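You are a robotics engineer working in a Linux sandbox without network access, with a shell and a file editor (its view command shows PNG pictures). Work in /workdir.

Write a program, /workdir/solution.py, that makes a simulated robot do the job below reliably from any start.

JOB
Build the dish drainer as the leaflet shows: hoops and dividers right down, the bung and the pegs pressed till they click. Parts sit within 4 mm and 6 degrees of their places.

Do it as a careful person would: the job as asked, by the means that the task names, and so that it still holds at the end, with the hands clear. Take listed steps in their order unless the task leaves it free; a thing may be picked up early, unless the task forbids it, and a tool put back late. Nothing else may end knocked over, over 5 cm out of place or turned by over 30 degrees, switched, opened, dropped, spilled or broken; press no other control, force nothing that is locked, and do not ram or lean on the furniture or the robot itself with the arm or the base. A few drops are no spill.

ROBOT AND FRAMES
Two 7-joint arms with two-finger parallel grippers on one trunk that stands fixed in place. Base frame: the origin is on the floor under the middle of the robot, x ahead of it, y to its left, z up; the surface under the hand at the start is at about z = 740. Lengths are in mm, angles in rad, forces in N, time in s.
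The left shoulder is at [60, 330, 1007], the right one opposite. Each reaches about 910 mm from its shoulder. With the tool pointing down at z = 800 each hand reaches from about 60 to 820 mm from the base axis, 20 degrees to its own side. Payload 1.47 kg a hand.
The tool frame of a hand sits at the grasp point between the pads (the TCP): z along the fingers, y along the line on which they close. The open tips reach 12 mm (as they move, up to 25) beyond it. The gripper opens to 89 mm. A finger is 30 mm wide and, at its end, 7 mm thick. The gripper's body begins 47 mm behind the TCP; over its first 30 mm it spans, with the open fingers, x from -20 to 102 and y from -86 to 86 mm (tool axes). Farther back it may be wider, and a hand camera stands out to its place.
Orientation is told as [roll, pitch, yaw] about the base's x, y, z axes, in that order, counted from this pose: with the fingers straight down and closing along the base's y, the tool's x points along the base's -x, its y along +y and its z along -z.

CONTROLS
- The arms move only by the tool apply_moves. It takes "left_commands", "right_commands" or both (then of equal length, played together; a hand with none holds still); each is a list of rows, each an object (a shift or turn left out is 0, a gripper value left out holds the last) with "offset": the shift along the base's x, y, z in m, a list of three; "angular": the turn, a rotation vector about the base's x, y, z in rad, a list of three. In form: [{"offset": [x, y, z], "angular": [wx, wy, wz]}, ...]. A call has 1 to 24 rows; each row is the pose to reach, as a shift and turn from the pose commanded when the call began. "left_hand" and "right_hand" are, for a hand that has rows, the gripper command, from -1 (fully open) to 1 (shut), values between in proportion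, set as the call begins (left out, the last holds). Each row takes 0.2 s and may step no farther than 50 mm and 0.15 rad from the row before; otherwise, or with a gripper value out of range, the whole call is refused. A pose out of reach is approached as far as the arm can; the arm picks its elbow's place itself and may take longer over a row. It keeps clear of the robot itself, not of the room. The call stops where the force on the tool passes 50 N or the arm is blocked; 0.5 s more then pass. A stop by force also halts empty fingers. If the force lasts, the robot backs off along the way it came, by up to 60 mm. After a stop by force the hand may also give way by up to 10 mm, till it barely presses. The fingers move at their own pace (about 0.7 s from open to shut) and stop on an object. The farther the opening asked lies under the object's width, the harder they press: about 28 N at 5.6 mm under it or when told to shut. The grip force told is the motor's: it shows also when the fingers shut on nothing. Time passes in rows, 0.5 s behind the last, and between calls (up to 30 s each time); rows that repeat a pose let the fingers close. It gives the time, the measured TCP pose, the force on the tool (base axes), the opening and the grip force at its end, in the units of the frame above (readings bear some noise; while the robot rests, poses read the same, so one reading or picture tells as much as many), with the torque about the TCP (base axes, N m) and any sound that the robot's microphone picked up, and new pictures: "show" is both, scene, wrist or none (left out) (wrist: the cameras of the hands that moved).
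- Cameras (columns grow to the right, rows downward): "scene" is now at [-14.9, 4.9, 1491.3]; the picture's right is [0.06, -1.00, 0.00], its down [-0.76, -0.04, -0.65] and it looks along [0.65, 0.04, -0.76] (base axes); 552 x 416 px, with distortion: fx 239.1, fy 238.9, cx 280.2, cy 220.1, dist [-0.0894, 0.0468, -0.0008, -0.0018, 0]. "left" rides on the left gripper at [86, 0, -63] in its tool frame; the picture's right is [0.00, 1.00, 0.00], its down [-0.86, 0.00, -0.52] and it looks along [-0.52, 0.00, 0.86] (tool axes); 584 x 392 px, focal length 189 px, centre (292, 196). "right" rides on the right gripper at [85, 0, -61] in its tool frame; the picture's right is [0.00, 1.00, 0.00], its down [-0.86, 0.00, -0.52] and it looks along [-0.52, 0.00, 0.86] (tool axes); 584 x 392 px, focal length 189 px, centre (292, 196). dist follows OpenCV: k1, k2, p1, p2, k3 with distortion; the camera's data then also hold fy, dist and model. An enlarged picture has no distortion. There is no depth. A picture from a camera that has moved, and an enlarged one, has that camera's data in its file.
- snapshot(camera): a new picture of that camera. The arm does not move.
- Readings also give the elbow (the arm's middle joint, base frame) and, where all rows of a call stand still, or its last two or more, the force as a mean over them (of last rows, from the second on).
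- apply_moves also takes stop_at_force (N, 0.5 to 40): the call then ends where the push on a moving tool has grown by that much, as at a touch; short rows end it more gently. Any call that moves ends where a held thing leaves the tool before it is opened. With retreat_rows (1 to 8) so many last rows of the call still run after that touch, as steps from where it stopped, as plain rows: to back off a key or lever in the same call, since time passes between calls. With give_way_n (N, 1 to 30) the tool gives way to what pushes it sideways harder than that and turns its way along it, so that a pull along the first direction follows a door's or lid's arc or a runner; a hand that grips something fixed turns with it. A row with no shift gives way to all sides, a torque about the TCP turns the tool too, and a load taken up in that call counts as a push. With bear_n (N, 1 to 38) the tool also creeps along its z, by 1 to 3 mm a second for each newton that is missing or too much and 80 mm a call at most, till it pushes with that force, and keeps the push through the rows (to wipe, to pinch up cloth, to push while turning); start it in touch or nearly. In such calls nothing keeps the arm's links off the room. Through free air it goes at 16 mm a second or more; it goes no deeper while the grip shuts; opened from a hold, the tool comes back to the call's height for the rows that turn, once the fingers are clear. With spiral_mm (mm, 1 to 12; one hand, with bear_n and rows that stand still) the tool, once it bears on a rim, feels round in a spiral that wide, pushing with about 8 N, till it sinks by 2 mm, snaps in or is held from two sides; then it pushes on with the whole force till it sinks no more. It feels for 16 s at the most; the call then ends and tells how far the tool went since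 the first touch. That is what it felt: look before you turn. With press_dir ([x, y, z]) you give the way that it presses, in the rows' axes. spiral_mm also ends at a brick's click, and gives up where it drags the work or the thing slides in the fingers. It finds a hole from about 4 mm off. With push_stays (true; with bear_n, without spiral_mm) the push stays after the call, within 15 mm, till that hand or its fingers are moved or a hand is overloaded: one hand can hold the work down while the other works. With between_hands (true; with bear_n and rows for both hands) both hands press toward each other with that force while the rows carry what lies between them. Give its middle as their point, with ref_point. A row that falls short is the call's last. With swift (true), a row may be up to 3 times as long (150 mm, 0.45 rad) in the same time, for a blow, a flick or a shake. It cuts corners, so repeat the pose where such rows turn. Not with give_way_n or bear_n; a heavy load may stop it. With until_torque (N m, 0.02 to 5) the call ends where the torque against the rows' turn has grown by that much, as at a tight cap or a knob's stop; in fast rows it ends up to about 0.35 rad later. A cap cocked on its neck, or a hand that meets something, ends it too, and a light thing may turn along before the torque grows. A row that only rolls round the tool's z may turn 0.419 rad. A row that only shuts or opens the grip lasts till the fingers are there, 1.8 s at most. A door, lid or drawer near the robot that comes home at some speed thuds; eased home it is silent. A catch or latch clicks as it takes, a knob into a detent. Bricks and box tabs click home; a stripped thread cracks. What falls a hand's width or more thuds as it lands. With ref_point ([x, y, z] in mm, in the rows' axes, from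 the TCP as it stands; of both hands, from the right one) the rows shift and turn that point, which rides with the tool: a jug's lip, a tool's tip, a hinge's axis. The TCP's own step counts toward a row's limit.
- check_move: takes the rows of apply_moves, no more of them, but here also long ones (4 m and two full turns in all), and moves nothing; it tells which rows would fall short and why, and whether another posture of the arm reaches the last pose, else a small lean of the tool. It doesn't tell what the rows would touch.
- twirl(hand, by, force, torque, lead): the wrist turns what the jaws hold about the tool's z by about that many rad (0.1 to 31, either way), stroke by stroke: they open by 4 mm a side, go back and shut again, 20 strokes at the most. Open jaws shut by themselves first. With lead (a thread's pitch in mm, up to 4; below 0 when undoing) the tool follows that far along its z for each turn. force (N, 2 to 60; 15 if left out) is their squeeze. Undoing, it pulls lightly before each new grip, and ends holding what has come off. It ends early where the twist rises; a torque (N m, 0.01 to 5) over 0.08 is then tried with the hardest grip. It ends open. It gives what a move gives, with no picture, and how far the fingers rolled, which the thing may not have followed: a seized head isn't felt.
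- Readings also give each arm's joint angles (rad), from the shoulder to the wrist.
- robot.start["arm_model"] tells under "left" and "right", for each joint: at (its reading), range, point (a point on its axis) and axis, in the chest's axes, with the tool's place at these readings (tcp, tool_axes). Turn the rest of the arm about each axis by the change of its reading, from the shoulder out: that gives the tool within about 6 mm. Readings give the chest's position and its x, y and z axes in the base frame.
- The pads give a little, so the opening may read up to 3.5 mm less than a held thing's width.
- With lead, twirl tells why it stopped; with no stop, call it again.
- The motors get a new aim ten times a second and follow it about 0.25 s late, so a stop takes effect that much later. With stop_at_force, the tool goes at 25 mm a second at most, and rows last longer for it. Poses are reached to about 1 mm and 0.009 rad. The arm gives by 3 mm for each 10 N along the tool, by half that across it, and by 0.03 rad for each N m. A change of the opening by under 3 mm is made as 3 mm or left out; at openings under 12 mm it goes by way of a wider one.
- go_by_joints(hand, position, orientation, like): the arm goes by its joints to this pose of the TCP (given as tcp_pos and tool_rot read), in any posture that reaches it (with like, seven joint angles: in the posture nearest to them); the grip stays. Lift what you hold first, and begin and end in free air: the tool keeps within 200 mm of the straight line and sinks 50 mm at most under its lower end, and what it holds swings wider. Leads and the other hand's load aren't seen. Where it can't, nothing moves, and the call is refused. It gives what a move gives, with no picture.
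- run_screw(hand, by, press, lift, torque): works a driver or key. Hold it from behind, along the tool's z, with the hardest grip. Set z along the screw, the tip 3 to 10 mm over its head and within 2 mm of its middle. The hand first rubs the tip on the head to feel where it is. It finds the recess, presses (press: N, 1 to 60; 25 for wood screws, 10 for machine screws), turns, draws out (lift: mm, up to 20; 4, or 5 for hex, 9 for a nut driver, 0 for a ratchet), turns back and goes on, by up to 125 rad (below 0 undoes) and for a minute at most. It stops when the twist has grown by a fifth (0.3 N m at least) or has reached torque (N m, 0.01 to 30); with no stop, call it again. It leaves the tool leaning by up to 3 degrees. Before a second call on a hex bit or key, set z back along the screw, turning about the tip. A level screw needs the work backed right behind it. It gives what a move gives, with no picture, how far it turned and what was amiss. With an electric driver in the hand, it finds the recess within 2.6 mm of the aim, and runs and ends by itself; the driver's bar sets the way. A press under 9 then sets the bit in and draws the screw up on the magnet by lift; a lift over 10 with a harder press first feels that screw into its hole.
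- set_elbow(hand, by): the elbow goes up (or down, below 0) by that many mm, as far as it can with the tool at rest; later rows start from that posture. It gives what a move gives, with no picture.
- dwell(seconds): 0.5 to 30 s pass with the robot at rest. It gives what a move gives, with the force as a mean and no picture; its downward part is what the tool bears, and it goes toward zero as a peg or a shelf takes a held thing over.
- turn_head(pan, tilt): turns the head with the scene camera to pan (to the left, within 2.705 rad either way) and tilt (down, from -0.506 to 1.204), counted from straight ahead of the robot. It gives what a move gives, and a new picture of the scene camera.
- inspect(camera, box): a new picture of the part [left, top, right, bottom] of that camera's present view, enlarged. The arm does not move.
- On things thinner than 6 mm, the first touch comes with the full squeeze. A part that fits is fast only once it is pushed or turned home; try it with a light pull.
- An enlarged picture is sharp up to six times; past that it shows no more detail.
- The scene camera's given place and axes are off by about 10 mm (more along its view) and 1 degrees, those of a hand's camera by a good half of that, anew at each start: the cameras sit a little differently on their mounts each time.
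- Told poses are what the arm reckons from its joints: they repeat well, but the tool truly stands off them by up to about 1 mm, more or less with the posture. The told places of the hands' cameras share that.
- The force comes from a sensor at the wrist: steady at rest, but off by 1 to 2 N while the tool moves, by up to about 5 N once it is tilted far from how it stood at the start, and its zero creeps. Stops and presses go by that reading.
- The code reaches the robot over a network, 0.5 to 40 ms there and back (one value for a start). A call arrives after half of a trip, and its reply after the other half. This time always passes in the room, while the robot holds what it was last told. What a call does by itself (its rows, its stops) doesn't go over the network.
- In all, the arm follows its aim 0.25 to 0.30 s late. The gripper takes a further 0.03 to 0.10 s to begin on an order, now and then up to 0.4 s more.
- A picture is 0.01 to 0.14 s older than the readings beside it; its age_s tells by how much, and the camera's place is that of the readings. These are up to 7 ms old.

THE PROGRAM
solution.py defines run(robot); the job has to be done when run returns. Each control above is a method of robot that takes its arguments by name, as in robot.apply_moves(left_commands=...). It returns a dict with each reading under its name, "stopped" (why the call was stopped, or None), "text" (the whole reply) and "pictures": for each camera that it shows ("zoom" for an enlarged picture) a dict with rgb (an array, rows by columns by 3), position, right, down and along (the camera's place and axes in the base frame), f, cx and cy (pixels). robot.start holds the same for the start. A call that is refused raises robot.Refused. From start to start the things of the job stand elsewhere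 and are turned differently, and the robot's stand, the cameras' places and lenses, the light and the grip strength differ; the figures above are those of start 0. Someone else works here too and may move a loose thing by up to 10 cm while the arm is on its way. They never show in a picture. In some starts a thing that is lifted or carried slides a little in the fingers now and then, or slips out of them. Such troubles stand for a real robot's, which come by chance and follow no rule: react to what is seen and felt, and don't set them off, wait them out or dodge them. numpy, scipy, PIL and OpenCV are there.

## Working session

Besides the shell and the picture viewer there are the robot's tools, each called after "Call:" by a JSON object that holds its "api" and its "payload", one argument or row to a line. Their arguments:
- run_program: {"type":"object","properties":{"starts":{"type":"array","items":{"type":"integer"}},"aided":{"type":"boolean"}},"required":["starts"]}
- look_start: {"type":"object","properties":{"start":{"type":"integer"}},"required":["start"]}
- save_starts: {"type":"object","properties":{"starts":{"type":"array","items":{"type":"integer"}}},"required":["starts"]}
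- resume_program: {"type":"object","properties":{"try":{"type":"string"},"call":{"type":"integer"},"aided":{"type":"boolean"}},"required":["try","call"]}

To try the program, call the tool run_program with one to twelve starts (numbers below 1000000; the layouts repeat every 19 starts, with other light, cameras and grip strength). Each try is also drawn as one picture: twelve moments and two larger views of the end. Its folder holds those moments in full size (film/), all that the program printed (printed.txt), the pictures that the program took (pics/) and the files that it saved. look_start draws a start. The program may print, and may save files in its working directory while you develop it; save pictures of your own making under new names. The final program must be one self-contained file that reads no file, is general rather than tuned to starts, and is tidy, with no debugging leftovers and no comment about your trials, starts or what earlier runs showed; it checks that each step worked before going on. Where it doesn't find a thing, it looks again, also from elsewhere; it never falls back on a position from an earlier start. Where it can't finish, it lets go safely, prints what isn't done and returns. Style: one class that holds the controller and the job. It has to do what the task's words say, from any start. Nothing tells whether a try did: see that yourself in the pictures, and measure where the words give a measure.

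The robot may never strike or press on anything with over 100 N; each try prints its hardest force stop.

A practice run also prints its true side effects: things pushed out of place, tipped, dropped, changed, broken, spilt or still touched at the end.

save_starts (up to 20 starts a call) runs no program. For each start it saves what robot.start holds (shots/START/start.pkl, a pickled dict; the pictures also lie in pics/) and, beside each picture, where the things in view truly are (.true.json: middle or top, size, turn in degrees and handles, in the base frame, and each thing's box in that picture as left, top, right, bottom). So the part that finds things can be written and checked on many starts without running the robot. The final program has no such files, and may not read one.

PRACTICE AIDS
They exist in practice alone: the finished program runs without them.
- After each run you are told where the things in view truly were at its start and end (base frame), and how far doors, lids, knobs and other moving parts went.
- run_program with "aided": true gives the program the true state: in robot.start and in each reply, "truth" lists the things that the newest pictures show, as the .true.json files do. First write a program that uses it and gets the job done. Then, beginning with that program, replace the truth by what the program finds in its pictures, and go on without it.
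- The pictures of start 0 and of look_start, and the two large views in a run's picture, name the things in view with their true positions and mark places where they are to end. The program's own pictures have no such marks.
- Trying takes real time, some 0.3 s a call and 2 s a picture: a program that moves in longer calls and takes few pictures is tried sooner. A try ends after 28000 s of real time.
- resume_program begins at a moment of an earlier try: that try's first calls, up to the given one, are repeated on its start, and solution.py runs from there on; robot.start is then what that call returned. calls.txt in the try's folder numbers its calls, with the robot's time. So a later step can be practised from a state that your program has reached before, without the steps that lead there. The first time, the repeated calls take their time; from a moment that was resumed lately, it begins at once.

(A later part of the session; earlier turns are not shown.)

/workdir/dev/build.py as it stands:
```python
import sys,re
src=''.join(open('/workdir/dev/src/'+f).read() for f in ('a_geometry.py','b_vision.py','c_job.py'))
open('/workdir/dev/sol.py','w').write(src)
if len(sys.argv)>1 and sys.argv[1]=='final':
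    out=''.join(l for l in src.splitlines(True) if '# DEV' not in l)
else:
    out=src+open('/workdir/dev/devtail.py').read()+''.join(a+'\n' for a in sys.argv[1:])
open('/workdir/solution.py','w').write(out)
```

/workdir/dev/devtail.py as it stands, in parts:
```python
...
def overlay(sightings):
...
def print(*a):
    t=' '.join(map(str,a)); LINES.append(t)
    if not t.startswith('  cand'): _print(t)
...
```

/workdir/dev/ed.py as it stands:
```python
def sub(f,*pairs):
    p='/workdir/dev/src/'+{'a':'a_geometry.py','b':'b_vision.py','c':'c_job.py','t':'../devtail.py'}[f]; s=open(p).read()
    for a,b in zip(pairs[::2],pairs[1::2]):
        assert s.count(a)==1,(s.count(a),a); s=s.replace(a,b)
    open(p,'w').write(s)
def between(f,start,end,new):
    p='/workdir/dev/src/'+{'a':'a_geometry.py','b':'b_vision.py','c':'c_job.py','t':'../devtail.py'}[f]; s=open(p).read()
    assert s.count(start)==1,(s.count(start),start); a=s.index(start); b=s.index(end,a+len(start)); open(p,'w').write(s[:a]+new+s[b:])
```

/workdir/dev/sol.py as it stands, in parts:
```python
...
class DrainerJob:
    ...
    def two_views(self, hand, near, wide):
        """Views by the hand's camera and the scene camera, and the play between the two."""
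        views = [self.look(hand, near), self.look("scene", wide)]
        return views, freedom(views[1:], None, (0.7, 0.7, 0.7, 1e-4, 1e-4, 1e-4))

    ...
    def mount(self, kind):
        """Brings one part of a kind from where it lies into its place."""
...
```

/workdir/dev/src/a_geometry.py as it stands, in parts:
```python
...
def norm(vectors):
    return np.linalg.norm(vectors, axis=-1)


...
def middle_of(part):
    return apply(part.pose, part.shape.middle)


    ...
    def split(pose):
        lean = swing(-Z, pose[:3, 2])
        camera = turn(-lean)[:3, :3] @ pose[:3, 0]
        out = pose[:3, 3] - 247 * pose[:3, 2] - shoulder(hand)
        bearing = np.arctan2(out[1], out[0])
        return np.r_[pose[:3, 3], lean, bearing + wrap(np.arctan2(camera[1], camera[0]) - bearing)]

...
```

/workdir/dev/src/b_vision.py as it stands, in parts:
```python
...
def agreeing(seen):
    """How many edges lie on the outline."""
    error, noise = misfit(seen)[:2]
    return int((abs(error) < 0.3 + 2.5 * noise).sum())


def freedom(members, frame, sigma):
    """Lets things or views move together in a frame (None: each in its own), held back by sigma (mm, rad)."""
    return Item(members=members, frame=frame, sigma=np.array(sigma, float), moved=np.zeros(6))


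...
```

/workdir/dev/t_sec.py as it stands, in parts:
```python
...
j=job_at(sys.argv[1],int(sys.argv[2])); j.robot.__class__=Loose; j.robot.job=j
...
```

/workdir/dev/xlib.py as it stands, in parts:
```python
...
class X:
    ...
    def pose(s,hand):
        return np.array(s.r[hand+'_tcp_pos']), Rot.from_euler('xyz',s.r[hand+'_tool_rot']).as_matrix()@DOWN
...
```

View /tmp/m.png

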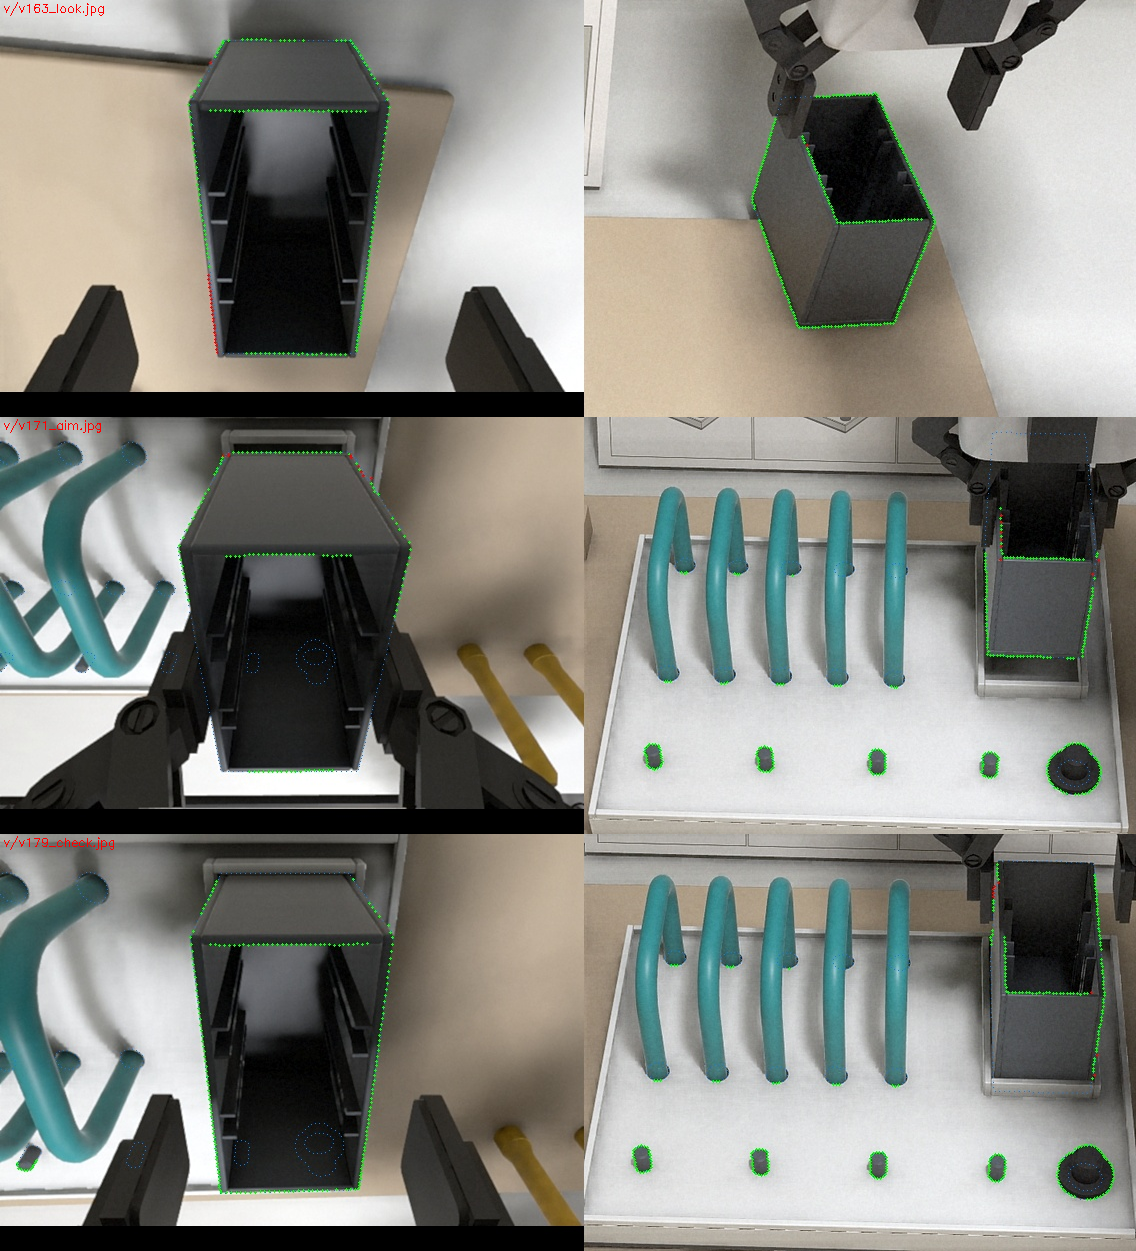

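```bash
cd /workdir/dev && python3 - <<'E'
from ed import *
sub('c','''        return views, freedom(views[1:], None, (0.7, 0.7, 0.7, 1e-4, 1e-4, 1e-4))''','''        play = 0.7 + 0.01 * max(0.0, norm(near.mean(0) - self.base.pose[:3, 3]) - 150)
        return views, freedom(views[1:], None, (play, play, play, 1e-4, 1e-4, 1e-4))''')
E
python3 build.py; python3 t_sec.py 014 156 caddy
```

```text
156 t202 plan caddy right tilt 0 cost 7 q4 [1.33, 1.58] q7 [-0.1  0.4]
163 t212 look r:cad 160/227 s:cad 246/250 at [ 712.9 -329.8  789.7] d [-1.4  0.4 -2.6] lean [-0.2  0. ]
166 t217 grip p [ 713.1 -329.4  825.9] F [-0.3  0.4 -0.7] gap 54.9 g 27.6 
171 t223 aim r:cad 117/155 r:bas 0/0 s:cad 110/131 s:bas 118/118 [-0.6 -1.3  3.2][ 0.2 -0.   0. ] [ 0.3 -0.4 -0. ][-0.  0.  0.] [ 0.3  0.4 -0.4]
179 t232 check r:cad 186/198 r:bas 11/11 s:cad 110/120 s:bas 118/118 miss [-0.4  1.3 -0.1] [-0.  0.  0.]
```

Call:
{"api": "run_program", "payload": {
  "starts": [23,28]
}}

```text
start 23: the program ran to its end; ended at 419 s after 314 calls; force stops 0; side effects: none; picture: runs/015_start23/film.png
truly, at the start (base frame, mm): drainer base middle [577.0, 16.0, 769.0], turned -91.0 degrees; plate hoop middle [659.0, 220.0, 802.0], turned -91.0 degrees; plate hoop middle [659.0, 263.0, 802.0], turned -91.0 degrees; plate hoop middle [660.0, 306.0, 802.0], turned -91.0 degrees; plate hoop middle [660.0, 349.0, 802.0], turned -91.0 degrees; plate hoop middle [661.0, 392.0, 802.0], turned -91.0 degrees; flatware caddy middle [714.0, -330.0, 792.0], turned 95.0 degrees; caddy divider middle [504.0, 247.0, 800.0], turned -91.0 degrees; caddy divider middle [505.0, 327.0, 800.0], turned -91.0 degrees; glass peg middle [485.0, -183.0, 803.0], turned -91.0 degrees; glass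 peg middle [484.0, -241.0, 803.0], turned -91.0 degrees; glass peg middle [484.0, -299.0, 803.0], turned -91.0 degrees; glass peg middle [483.0, -357.0, 803.0], turned -91.0 degrees; drain bung middle [584.0, -394.0, 767.0], turned 77.0 degrees; beige kit board middle [587.0, 16.0, 758.0], turned -91.0 degrees
truly, at the end (base frame, mm): drainer base middle [577.0, 16.0, 769.0], turned -91.0 degrees; plate hoop middle [618.0, -3.0, 808.0], turned -91.0 degrees; plate hoop middle [618.0, 31.0, 808.0], turned -91.0 degrees; plate hoop middle [619.0, 65.0, 808.0], turned -91.0 degrees; plate hoop middle [619.0, 99.0, 808.0], turned -90.0 degrees; plate hoop middle [619.0, 133.0, 808.0], turned -91.0 degrees; flatware caddy middle [617.0, -86.0, 814.0], turned 89.0 degrees; caddy divider middle [634.0, -87.0, 826.0], turned -91.0 degrees; caddy divider middle [599.0, -86.0, 826.0], turned -91.0 degrees; glass peg middle [508.0, 134.0, 826.0], turned -64.0 degrees; glass peg middle [507.0, 70.0, 826.0], turned -74.0 degrees; glass peg middle [506.0, 6.0, 826.0], turned -79.0 degrees; glass peg middle [505.0, -58.0, 826.0], turned -63.0 degrees; drain bung middle [505.0, -106.0, 779.0], turned 82.0 degrees
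plays [0.7, 0.4, 0.6, 0.4, 0.6, 0.3, 0.7, 0.4, 0.0]
calls 314 real 695 cpu 15

start 28: the program ran to its end; ended at 215 s after 167 calls; force stops 1, the hardest at 50 N; side effects: none; picture: runs/015_start28/film.png
truly, at the start (base frame, mm): drainer base middle [575.0, 49.0, 769.0], turned -91.0 degrees; plate hoop middle [658.0, 252.0, 802.0], turned -91.0 degrees; plate hoop middle [659.0, 295.0, 802.0], turned -91.0 degrees; plate hoop middle [660.0, 338.0, 802.0], turned -91.0 degrees; plate hoop middle [660.0, 381.0, 802.0], turned -91.0 degrees; plate hoop middle [661.0, 424.0, 802.0], turned -91.0 degrees; flatware caddy middle [582.0, -215.0, 792.0], turned -40.0 degrees; caddy divider middle [504.0, 280.0, 800.0], turned -91.0 degrees; caddy divider middle [505.0, 360.0, 800.0], turned -91.0 degrees; glass peg middle [481.0, -150.0, 803.0], turned -91.0 degrees; glass peg middle [480.0, -208.0, 803.0], turned -91.0 degrees; glass peg middle [479.0, -266.0, 803.0], turned -91.0 degrees; glass peg middle [478.0, -324.0, 803.0], turned -91.0 degrees; drain bung middle [623.0, -343.0, 767.0], turned -39.0 degrees; beige kit board middle [585.0, 49.0, 758.0], turned -91.0 degrees
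truly, at the end (base frame, mm): drainer base middle [575.0, 49.0, 769.0], turned -91.0 degrees; plate hoop middle [616.0, 31.0, 808.0], turned -91.0 degrees; plate hoop middle [617.0, 65.0, 808.0], turned -91.0 degrees; plate hoop middle [617.0, 98.0, 808.0], turned -91.0 degrees; plate hoop middle [618.0, 132.0, 808.0], turned -91.0 degrees; plate hoop middle [618.0, 167.0, 808.0], turned -91.0 degrees; flatware caddy middle [582.0, -215.0, 792.0], turned -40.0 degrees; caddy divider middle [504.0, 280.0, 800.0], turned -91.0 degrees; caddy divider middle [505.0, 360.0, 800.0], turned -91.0 degrees; glass peg middle [481.0, -150.0, 803.0], turned -91.0 degrees; glass peg middle [480.0, -208.0, 803.0], turned -91.0 degrees; glass peg middle [479.0, -266.0, 803.0], turned -91.0 degrees; glass peg middle [478.0, -324.0, 803.0], turned -91.0 degrees; drain bung middle [503.0, -72.0, 780.0], turned -11.0 degrees; beige kit board middle [585.0, 49.0, 758.0], turned -91.0 degrees; dish drainer leaflet middle [887.0, 57.0, 873.0], turned -90.0 degrees
plays [0.3, 0.2, 0.3, 0.2, 0.3, 0.3, 0.3, 0.3, 0.0]
  STOP 48 stopped in row 3 (right hand): the force on the tool passed its limit at 50 N (the readings are from after the stop); the commanded pose is now the me
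Traceback (most recent call last):
  File "solution.py", line 1287, in run
    DrainerJob(tap).build()
    ~~~~~~~~~~~~~~~~~~~~~^^
  File "solution.py", line 1209, in build
    self.mount(kind)
    ~~~~~~~~~~^^^^^^
  File "solution.py", line 1191, in mount
    self.pick(plan)
    ~~~~~~~~~^^^^^^
  File "solution.py", line 1056, in pick
    raise RuntimeError(f"the {part.kind} is not where it was")
RuntimeError: the caddy is not where it was

calls 167 real 361 cpu 9
```

```bash
cd /workdir && grep -v "cand\|calib" runs/015_start23/trace.txt | cut -c1-170 | sed -n '/plan caddy/,$p' | grep -v "^ \|line miss" ; echo; grep -v "cand\|calib" runs/015_start28/trace.txt | cut -c1-170 | sed -n '2,16p;/plan caddy/,/Trace/p'
```

```text
160 t207 plan caddy right tilt 0 cost 7 q4 [1.32, 1.58] q7 [-0.1  0.4]
167 t218 look r:cad 216/228 s:cad 243/247 at [ 713.8 -329.   791.5] d [-0.7  0.9  0.2] lean [-0.   0.1]
170 t223 grip p [ 713.4 -329.1  827.4] F [ 0.4  0.4 -0.3] gap 54.9 g 27.9 
175 t229 aim r:cad 125/158 r:bas 0/0 s:cad 124/134 s:bas 118/118 [-0.3 -0.2  0.9][ 0. -0. -0.] [-0.2 -0.4 -0. ][-0. -0.  0.] [-0.1  0.3 -0.5]
177 t232 down h -0.2 p [617.1 -82.8 849.2] F [0.1 0.  0.1] gap 54.9 g 28.0 
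178 t234 press p [617.2 -82.6 849. ] F [-0.8  0.  11.9] gap 54.9 g 28.0 
179 t236 press p [614.7 -83.6 849.9] F [-0.8  0.4  2.6] gap 54.9 g 27.6 
179 t236 down h 0.6 p [614.7 -83.6 849.9] F [-0.8  0.4  2.6] gap 54.9 g 27.6 
183 t238 check r:cad 151/197 r:bas 14/14 s:cad 117/131 s:bas 118/118 miss [-0.3  0.9 -0.1] [-0.   0.  -0.1]
183 t238 plan divider right tilt 15 cost 38 q4 [1.15, 1.6] q7 [-0.8 -1.4]
187 t246 look r:div 69/71 s:div 64/64 at [503.2 248.5 800.3] d [-0.4  1.  -0. ] lean [-0.2 -0.3]
190 t249 grip p [502.8 243.3 856.9] F [ 0.2 -0.2 -0.5] gap 4.0 g 25.9 
195 t256 aim r:div 31/45 r:bas 23/23 r:cad 172/179 s:div 95/99 s:bas 118/118 s:cad 106/123 [-0.3  0.1 -0. ][ 0.3 -0.   0.1] [-0.5  0.  -0.1][-0. -0. -0.] [-0.6 -0.   0.1]
197 t262 down h 0.2 p [633.4 -89.2 883. ] F [-0.3 -0.6  4.2] gap 4.0 g 25.3 
198 t264 press p [634.3 -88.7 883. ] F [-0.8 -0.7 11.7] gap 4.0 g 25.5 
199 t266 press p [632.3 -89.3 883. ] F [1.7 0.3 2.2] gap 4.0 g 25.8 
199 t266 down h 0.2 p [632.3 -89.3 883. ] F [1.7 0.3 2.2] gap 4.0 g 25.8 
203 t267 check r:div 30/31 r:bas 0/0 s:div 32/32 s:bas 118/118 miss [ 0.5  0.5 -0. ] [-0.  -0.1 -0.1]
203 t267 plan divider left tilt 0 cost 32 q4 [2.3, 1.04] q7 [-1.6 -0.9]
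209 t277 look l:div 59/60 s:div 65/65 at [506.  327.5 800.3] d [ 1.5  0.1 -0. ] lean [-0.4 -0.1]
212 t280 grip p [506.2 327.9 856.3] F [ 0.2 -0.2  0.4] gap 4.0 g 25.8 
217 t288 aim l:div 56/64 l:bas 90/90 l:cad 188/195 s:div 57/61 s:bas 118/118 s:cad 96/110 [-0.1  0.2 -0.3][ 0.  -0.2  0.2] [0.7 0.9 0.1][ 0.  0. -0.] [ 0.7 -0.7 -0.1] [-0
221 t294 down h -0.2 p [600.7 -85.  882.4] F [-0.3  0.7  3.6] gap 4.0 g 25.8 
222 t296 press p [600.9 -84.9 882.3] F [-1.1  0.9 11.7] gap 4.0 g 25.3 
223 t298 press p [599.5 -84.2 882.4] F [-0.1  0.5  2.8] gap 4.0 g 26.1 
223 t298 down h -0.2 p [599.5 -84.2 882.4] F [-0.1  0.5  2.8] gap 4.0 g 26.1 
227 t301 check l:div 53/55 l:bas 54/54 s:div 3/3 s:bas 118/118 miss [-0.4  0.4 -0.5] [ 0.2  0.1 -0.4]
227 t301 plan peg right tilt 0 cost 5 q4 [2.29, 1.33] q7 [1.9 1.9]
234 t313 look r:peg 67/79 s:peg 77/77 at [ 484.4 -182.5  803.8] d [-0.5 -0.3 -0.1] lean [-0.  0.]
237 t318 grip p [ 484.3 -183.   846.3] F [-0.1 -0.6 -0.5] gap 14.8 g 27.6 
242 t324 aim r:peg 54/65 r:bas 40/40 s:peg 51/51 s:bas 114/115 [ 0.4 -0.   0.3][-0.2  0.2 -0. ] [ 0.2 -1.2 -0.1][ 0. -0.  0.] [ 0.3  0.9 -0.6]
244 t327 down h 9.3 p [507.4 135.  877.4] F [ 0.3 -0.3 -0.1] gap 14.8 g 27.9 
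245 t329 press p [509.  136.9 872.5] F [-1.1 -2.2 22.4] gap 14.8 g 28.4 
246 t331 press p [507.4 135.7 858.5] F [-3.7 -3.8 33.9] gap 14.8 g 27.6 snap
247 t333 press p [506.2 134.4 858.8] F [1.8 1.  4.8] gap 14.8 g 27.9 
247 t333 down h -9.3 p [506.2 134.4 858.8] F [1.8 1.  4.8] gap 14.8 g 27.9 
251 t336 check r:peg 63/84 r:bas 0/0 s:peg 67/69 s:bas 91/91 miss [-0.2 -0.   0.7] [ 0.2 -1.  -0. ]
251 t336 plan peg right tilt 0 cost 6 q4 [2.35, 1.61] q7 [-1.3 -1.1]
256 t344 look r:peg 60/63 s:peg 82/83 at [ 485.  -239.8  803.8] d [ 0.6  0.4 -0.1] lean [-0.1  0.1]
259 t349 grip p [ 484.6 -240.4  846.2] F [ 0.4  0.  -0.7] gap 14.8 g 28.3 
264 t355 aim r:peg 61/63 r:bas 35/37 s:peg 50/50 s:bas 85/86 [ 0.4 -0.3 -0.1][0.1 0.3 0. ] [-0.4 -0.9 -0.2][0.1 0.1 0.2] [-0.2  0.8 -1.2]
266 t358 down h 5.7 p [506.   70.1 873.6] F [ 1.1  0.8 -5.2] gap 14.8 g 27.8 
267 t360 press p [506.9  72.2 868.2] F [-2.3 -3.4 23.2] gap 14.8 g 28.0 snap
268 t362 press p [506.3  70.3 868.1] F [2.  1.2 2. ] gap 14.8 g 28.1 
268 t362 down h 0.2 p [506.3  70.3 868.1] F [2.  1.2 2. ] gap 14.8 g 28.1 
272 t364 check r:peg 57/81 r:bas 24/24 s:peg 73/75 s:bas 63/63 miss [ 0.3  0.2 -0.1] [ 0.2 -0.1  0. ]
272 t364 plan peg right tilt 0 cost 6 q4 [2.38, 1.82] q7 [-1.5 -1.2]
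276 t370 look r:peg 60/63 s:peg 90/90 at [ 484.3 -297.7  803.8] d [ 0.4  0.5 -0.1] lean [-0.1  0.2]
279 t374 grip p [ 484.  -297.   845.9] F [ 0.5 -0.2 -0.5] gap 14.8 g 28.1 
284 t381 aim r:peg 60/65 r:bas 31/32 s:peg 49/50 s:bas 61/61 [ 0.4 -0.4 -0.3][ 0.2  0.1 -0. ] [-0.1 -0.9  0.1][ 0. -0. -0.] [-0.3  0.6 -0.6]
286 t383 down h 9.6 p [505.2   7.8 877.1] F [ 1.   0.2 -0.1] gap 14.8 g 27.9 
287 t386 press p [506.5   9.3 867.5] F [ 0.7  0.  16.6] gap 14.8 g 27.3 snap
288 t387 press p [505.5   8.7 867.4] F [2.8 1.5 2.3] gap 14.8 g 27.6 
288 t387 down h -0.1 p [505.5   8.7 867.4] F [2.8 1.5 2.3] gap 14.8 g 27.6 
292 t390 check r:peg 57/82 r:bas 16/16 s:peg 71/75 s:bas 37/37 miss [ 0.5  0.1 -0.4] [-0.1  0.  -0. ]
292 t390 plan peg right tilt 0 cost 5 q4 [2.38, 1.98] q7 [-1.1 -1. ]
296 t395 look r:peg 72/80 s:peg 90/90 at [ 484.  -356.1  803.8] d [ 0.5  0.2 -0. ] lean [0.  0.1]
299 t399 grip p [ 484.  -356.9  846.4] F [ 0.6 -0.1 -0.4] gap 14.8 g 28.1 
304 t405 aim r:peg 57/65 r:bas 13/14 s:peg 52/52 s:bas 42/42 [ 0.4 -0.4 -0.2][0.1 0.2 0. ] [-0.2 -0.7 -0. ][-0. -0. -0.] [-0.2  0.4 -0.6]
306 t408 down h 7.5 p [505.  -57.4 875.3] F [ 1.3  0.6 -4.5] gap 14.8 g 27.6 
307 t410 press p [506.5 -55.5 868. ] F [-3.7 -3.2 23.9] gap 14.8 g 27.9 snap
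308 t412 press p [504.6 -56.8 867.7] F [0.4 0.7 3.5] gap 14.8 g 27.9 
308 t412 down h -0.1 p [504.6 -56.8 867.7] F [0.4 0.7 3.5] gap 14.8 g 27.9 
312 t415 check r:peg 59/81 r:bas 0/0 s:peg 74/77 s:bas 19/19 miss [-0.3  0.2  0.7] [-0.3 -0.1 -0. ]
calls 314 real 695 cpu 15

31 t54 survey base [574.5  48.6 773. ] -90.9 left [ 0.3 -5.3 -4.7] [-0.4  0.6  0.4] right [-4.9  3.   5.5] [ 0.2 -0.3 -0.3] scene [  0.3   4.3 -14.6] [-0.   0.3  0.6]
31 t54 plan bung right tilt 0 cost 15 q4 [1.85, 2.06] q7 [-1. -1.]
36 t61 look r:bun 50/50 s:bun 46/46 at [ 622.5 -342.7  766.6] d [ 0.2 -0.1 -0.2] lean [0.2 0.2]
39 t64 grip p [ 622.2 -342.9  791. ] F [0.2 0.6 0.5] gap 15.1 g 27.9 
44 t72 aim r:bun 15/18 r:bas 38/40 s:bun 14/14 s:bas 291/291 [0.1 0.2 0.1][-3.2 -0.1  0. ] [ 0.2 -0.4  0. ][ 0. -0. -0.] [ 0.2  0.2 -0.2]
45 t73 line miss [-0.4 -0.3 -0. ] [0. 0. 0.]
46 t74 down h 9.2 p [501.6 -74.5 811.7] F [-0.1  0.3  1. ] gap 15.7 g 27.9 
47 t76 press p [501.4 -74.5 807.2] F [-4.  -2.  23.9] gap 15.7 g 28.0 
  STOP 48 stopped in row 3 (right hand): the force on the tool passed its limit at 50 N (the readings are from after the stop); the commanded pose is now the me
48 t77 press p [501.4 -73.9 802.8] F [ 0.5  1.2 -0.7] gap 15.7 g 27.9 snap
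49 t79 press p [501.5 -73.9 802.8] F [-0.3  0.8  2.3] gap 15.7 g 27.6 
49 t79 down h 0.3 p [501.5 -73.9 802.8] F [-0.3  0.8  2.3] gap 15.7 g 27.6 
53 t81 check r:bun 51/51 r:bas 0/0 s:bun 32/32 s:bas 273/273 miss [-0.2  0.1  1. ] [ 1.2 -1.3 -0. ]
53 t81 plan hoop left tilt 0 cost 11 q4 [1.6, 1.43] q7 [0.1 0.5]
60 t91 look l:hoo 136/150 s:hoo 139/140 at [658.4 252.4 799.9] d [ 0.9  0.2 -0.1] lean [-0.2 -0.1]
160 t205 plan caddy right tilt 0 cost 8 q4 [1.97, 1.5] q7 [-0.6  0.5]
167 t215 look r:cad 70/232 s:cad 214/237 at [ 580.2 -216.9  787.9] d [ 0.2 -2.1 -5.6] lean [-0.3  0.3]
Traceback (most recent call last):
```

View /workdir/runs/015_start23/film.png

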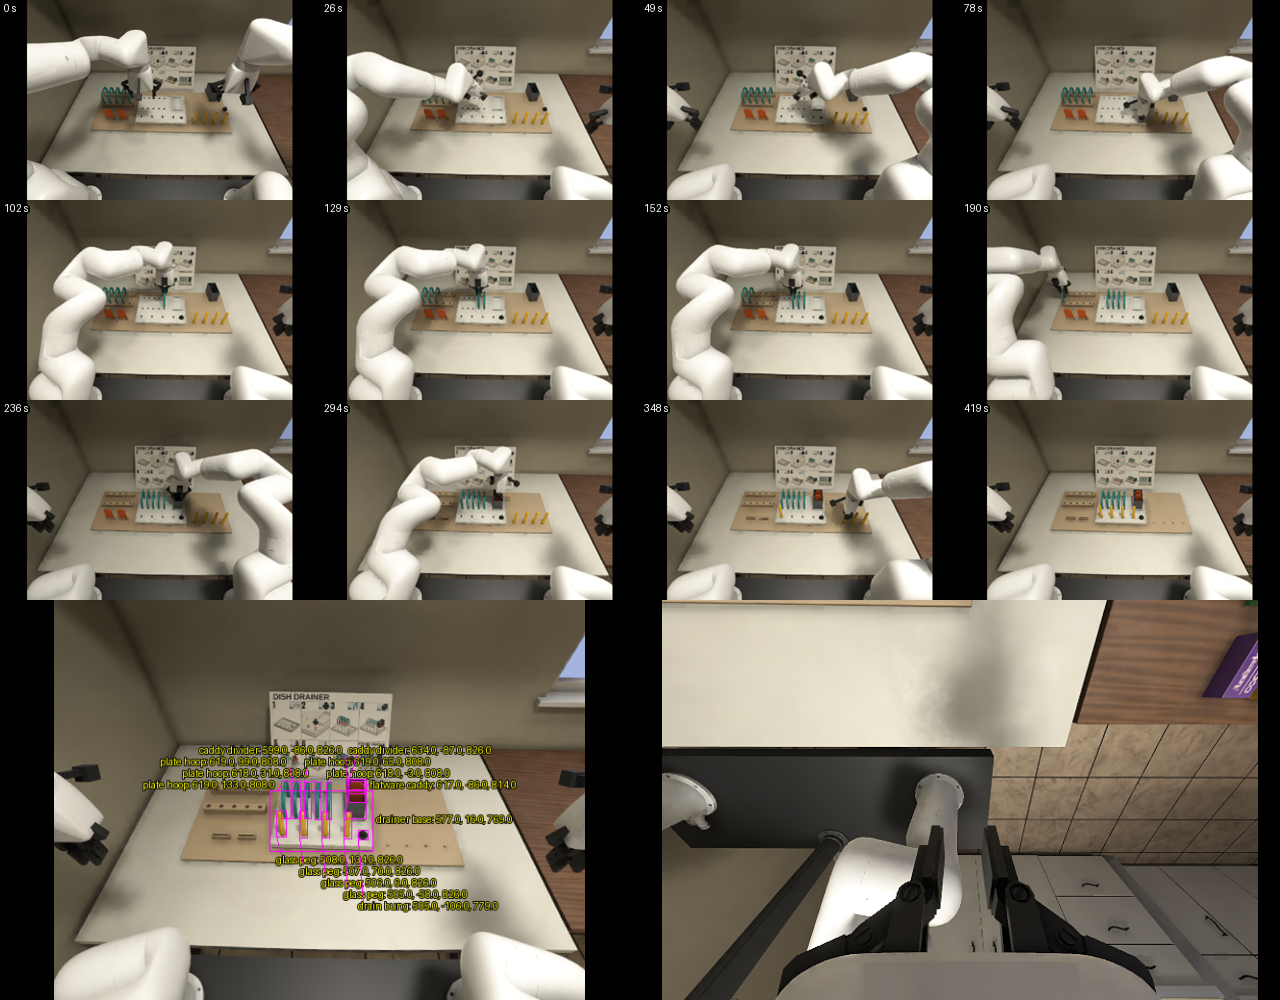

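View /workdir/runs/015_start28/v167_look.jpg

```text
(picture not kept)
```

```bash
cd /workdir/dev && cat > t_stage.py <<'E'
src=open('/workdir/dev/t_sec.py').read().split('try:\n    for k')[0]; exec(src)
ims=[]; old=adjust
def adjust(S,F,slack):
    if S[0].part.kind==sys.argv[3]:
        print(round(slack*5,1),middle_of(S[0].part),[f'{agreeing(s)}/{len(s.edges)}/{s.shown}' for s in S][:4],[f.moved[:3] for f in F[1:]]); ims.append(overlay(S))
    old(S,F,slack)
try: j.mount(sys.argv[3])
except (End,RuntimeError) as e: print(e)
cv2.imwrite('/tmp/m.png',np.vstack([ims[int(k)] for k in sys.argv[4:]]))
E
python3 t_stage.py 015_start28 160 caddy 0 1 2 | head -9
```

```text
160 t205 plan caddy right tilt 0 cost 8 q4 [1.97, 1.5] q7 [-0.6  0.5]
8.0 [ 580.  -214.7  793.5] ['24/228/233', '193/212/215'] [array([0., 0., 0.])]
5.0 [ 581.5 -216.1  790.1] ['185/228/232', '200/215/218'] [array([ 0.3,  1.2, -0.4])]
3.1 [ 581.5 -216.2  790. ] ['193/229/232', '207/217/219'] [array([ 0.4,  1.3, -0.2])]
1.9 [ 581.3 -216.5  789.4] ['201/229/232', '209/213/216'] [array([0.8, 2. , 0.3])]
1.2 [ 580.9 -217.1  788.3] ['85/209/232', '209/210/217'] [array([1.3, 3.1, 0.6])]
0.7 [ 580.5 -217.7  787.1] ['42/73/232', '214/214/237'] [array([2.1, 4.5, 2.1])]
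167 t215 look r:cad 70/232 s:cad 214/237 at [ 580.2 -216.9  787.9] d [ 0.2 -2.1 -5.6] lean [-0.3  0.3]
the caddy is not where it was
```

View /tmp/m.png

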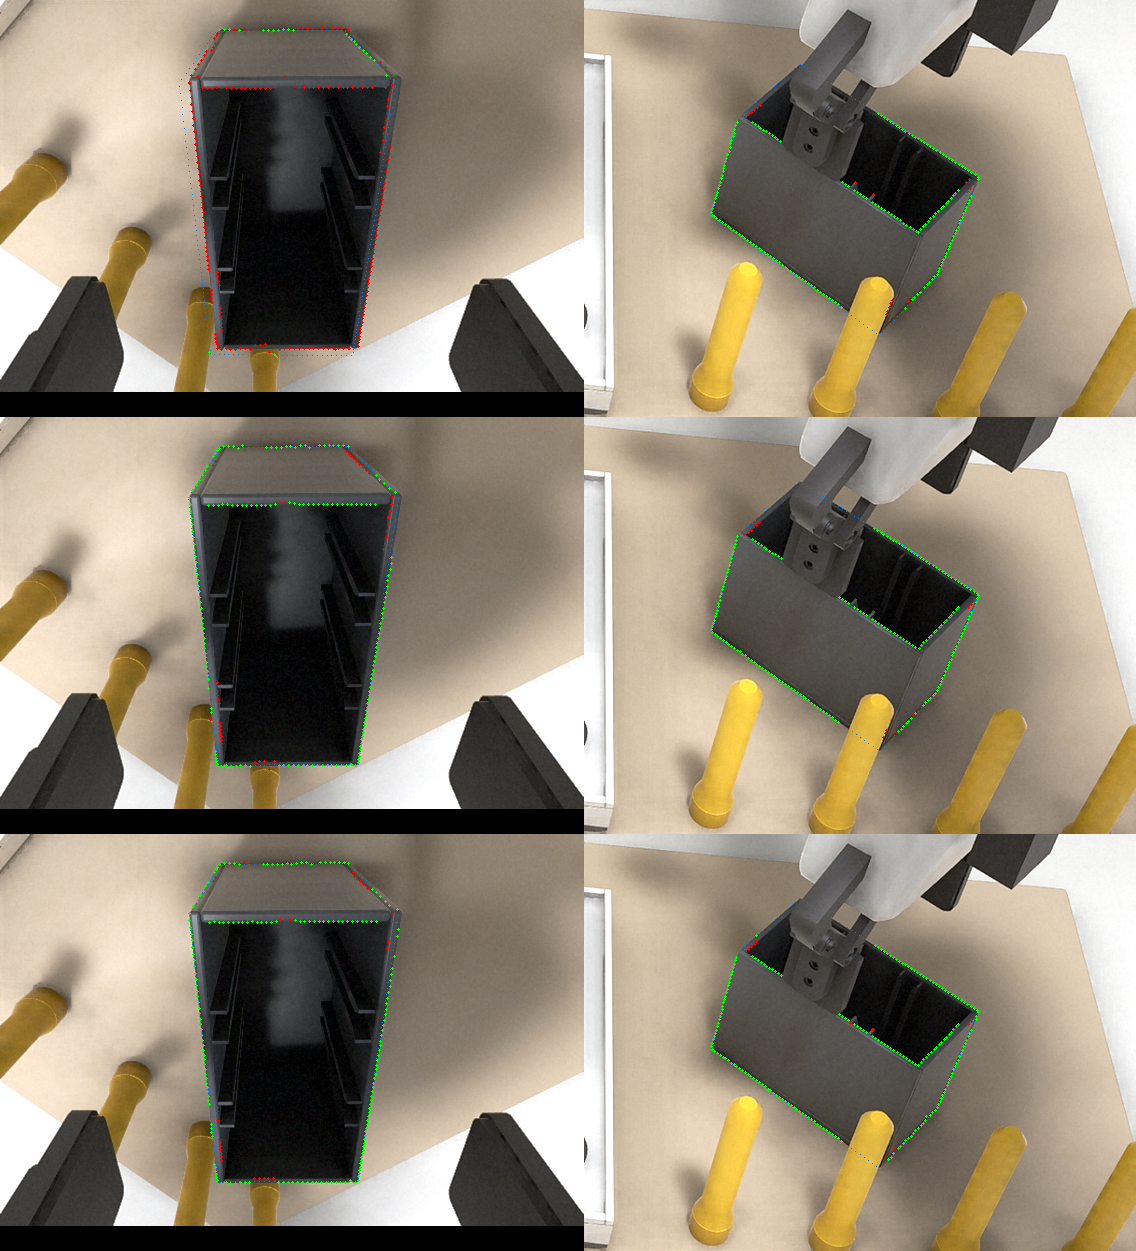

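```bash
cd /workdir/dev && python3 - <<'E'
from ed import *
between('b','            # Blur makes a whole outline','        for free, step in zip(','''            # Blur makes a whole outline look a little too wide or too narrow; that share is left out.
            swell = np.clip(weight @ error / (weight.sum() + 16), -noise, noise)
            matrix += levers.T @ (levers * weight[:, None])
            pull -= levers.T @ ((error - swell) * weight)
''')
E
python3 build.py; python3 t_stage.py 015_start28 160 caddy 0 | head -8; python3 t_sec.py 014 156 caddy; for r in 015_start23 015_start28; do python3 replay.py $r | grep "survey\|plays"; grep survey ../runs/$r/trace.txt; done; python3 t_sec.py 015_start23 160 caddy divider divider peg peg | cut -c1-190; python3 t_survey.py | tail -12
```

```text
160 t205 plan caddy right tilt 0 cost 8 q4 [1.97, 1.5] q7 [-0.6  0.5]
8.0 [ 580.  -214.7  793.5] ['24/228/233', '193/212/215'] [array([0., 0., 0.])]
5.0 [ 581.5 -216.1  790.2] ['187/228/232', '201/216/218'] [array([0.5, 1.2, 0.4])]
3.1 [ 581.6 -216.1  790.2] ['196/229/232', '205/215/218'] [array([0.6, 1.2, 0.5])]
1.9 [ 581.6 -216.1  790.2] ['204/229/232', '210/213/217'] [array([0.6, 1.2, 0.6])]
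1.2 [ 581.6 -216.1  790.3] ['208/223/232', '210/211/217'] [array([0.6, 1.2, 0.6])]
0.7 [ 581.6 -216.1  790.3] ['209/214/232', '210/211/217'] [array([0.7, 1.2, 0.6])]
167 t215 look r:cad 211/232 s:cad 210/217 at [ 581.5 -216.2  790.3] d [ 1.5 -1.4 -3.2] lean [-0.1  0.3]
156 t202 plan caddy right tilt 0 cost 7 q4 [1.33, 1.58] q7 [-0.1  0.4]
163 t212 look r:cad 212/228 s:cad 244/248 at [ 713.5 -329.2  792. ] d [-0.8  1.  -0.3] lean [-0.   0.1]
166 t217 grip p [ 713.1 -329.4  825.9] F [-0.3  0.4 -0.7] gap 54.9 g 27.6 
171 t223 aim r:cad 121/156 r:bas 0/0 s:cad 110/132 s:bas 118/118 [-0.6 -0.4  0.7][-0.1 -0.   0. ] [ 0.3 -0.8 -0. ][-0.  0.  0.] [ 0.3  0.7 -0.5]
179 t232 check r:cad 186/198 r:bas 11/11 s:cad 110/120 s:bas 118/118 miss [-0.4  1.3 -0.1] [-0.  0.  0.]
plays [0.7, 0.4, 0.6, 0.4, 0.6, 0.3, 0.7, 0.4, 0.0]
31 t53 survey base [576.8  16.9 774.4] -90.6 left [0.1 2.3 4.5] [0.7 0.3 0.8] right [ -1.9  -0.8 -10.5] [-0.3  0.  -0.1] scene [  3.2   7.5 -15. ] [-0.1  0.2  0.5]
31 t53 survey base [576.8  16.9 774.4] -90.6 left [0.1 2.3 4.5] [0.7 0.3 0.8] right [ -1.9  -0.8 -10.4] [-0.3  0.  -0.1] scene [  3.2   7.5 -15. ] [-0.1  0.2  0.5]
plays [0.3, 0.2, 0.3, 0.2, 0.3, 0.3, 0.3, 0.3, 0.0]
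31 t54 survey base [574.4  48.6 773. ] -90.9 left [ 0.3 -5.3 -4.7] [-0.4  0.6  0.4] right [-4.9  3.   5.5] [ 0.2 -0.3 -0.3] scene [  0.3   4.3 -14.6] [-0.   0.3  0.6]
31 t54 survey base [574.5  48.6 773. ] -90.9 left [ 0.3 -5.3 -4.7] [-0.4  0.6  0.4] right [-4.9  3.   5.5] [ 0.2 -0.3 -0.3] scene [  0.3   4.3 -14.6] [-0.   0.3  0.6]
160 t207 plan caddy right tilt 0 cost 7 q4 [1.32, 1.58] q7 [-0.1  0.4]
167 t218 look r:cad 215/228 s:cad 243/247 at [ 713.9 -329.   791.7] d [-0.6  1.   0.3] lean [-0.   0.1]
170 t223 grip p [ 713.4 -329.1  827.4] F [ 0.4  0.4 -0.3] gap 54.9 g 27.9 
175 t229 aim r:cad 126/158 r:bas 0/0 s:cad 125/135 s:bas 118/118 [-0.3 -0.   0.6][ 0. -0. -0.] [-0.2 -0.6 -0. ][-0. -0.  0.] [-0.1  0.4 -0.6]
the right hand was stopped: stopped in row 5 (right hand): the force on the tool changed by as much as was asked; the commanded pose now lies on the row's line, as far along as the tool got
19 base [ 9.3 15. ] 0.4 0.6s 1.1s 13 p5 p4 p3 p7 d4 d3 h6 h5 h5 h3 h6 c6 b6
20 base [12.  -7.9] 0.1 0.7s 1.3s 13 p2 p4 p5 p4 d3 d5 h3 h6 h4 h3 h4 c6 b5
21 base [-2.  -4.7] -0.9 0.5s 1.3s 13 p1 p1 p0 p2 d2 d2 h1 h1 h1 h1 h1 c3 b2
25 base [-18.1  -3.4] 0.3 0.6s 1.3s 13 p5 p3 p4 p6 d3 d3 h6 h4 h5 h5 h5 c9 b6
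26 base [-1.2  5.7] 0.2 0.6s 1.2s 13 p3 p2 p3 p3 d1 d2 h3 h1 h1 h2 h2 c6 b3
27 base [  3.9 -18.4] -1.2 0.6s 1.5s 13 p1 p1 p1 p2 d2 d3 h5 h7 h4 h6 h6 c10 b1
30 base [  2.4 -15.3] -0.6 0.7s 1.4s 13 p2 p3 p5 p4 d2 d3 h3 h4 h6 h2 h4 c7 b5
31 base [ 5.2 10.7] -0.6 0.6s 1.3s 13 p4 p4 p2 p4 d4 d6 h8 h9 h7 h11 h10 c11 b3
32 base [-28.1   1.7] -0.5 0.6s 1.3s 13 p3 p5 p4 p4 d2 d3 h3 h4 h5 h4 h3 c7 b5
35 base [-2.6 20.4] -0.3 0.6s 1.4s 13 p3 p4 p7 p6 d4 d5 h4 h5 h4 h4 h4 c12 b5
```

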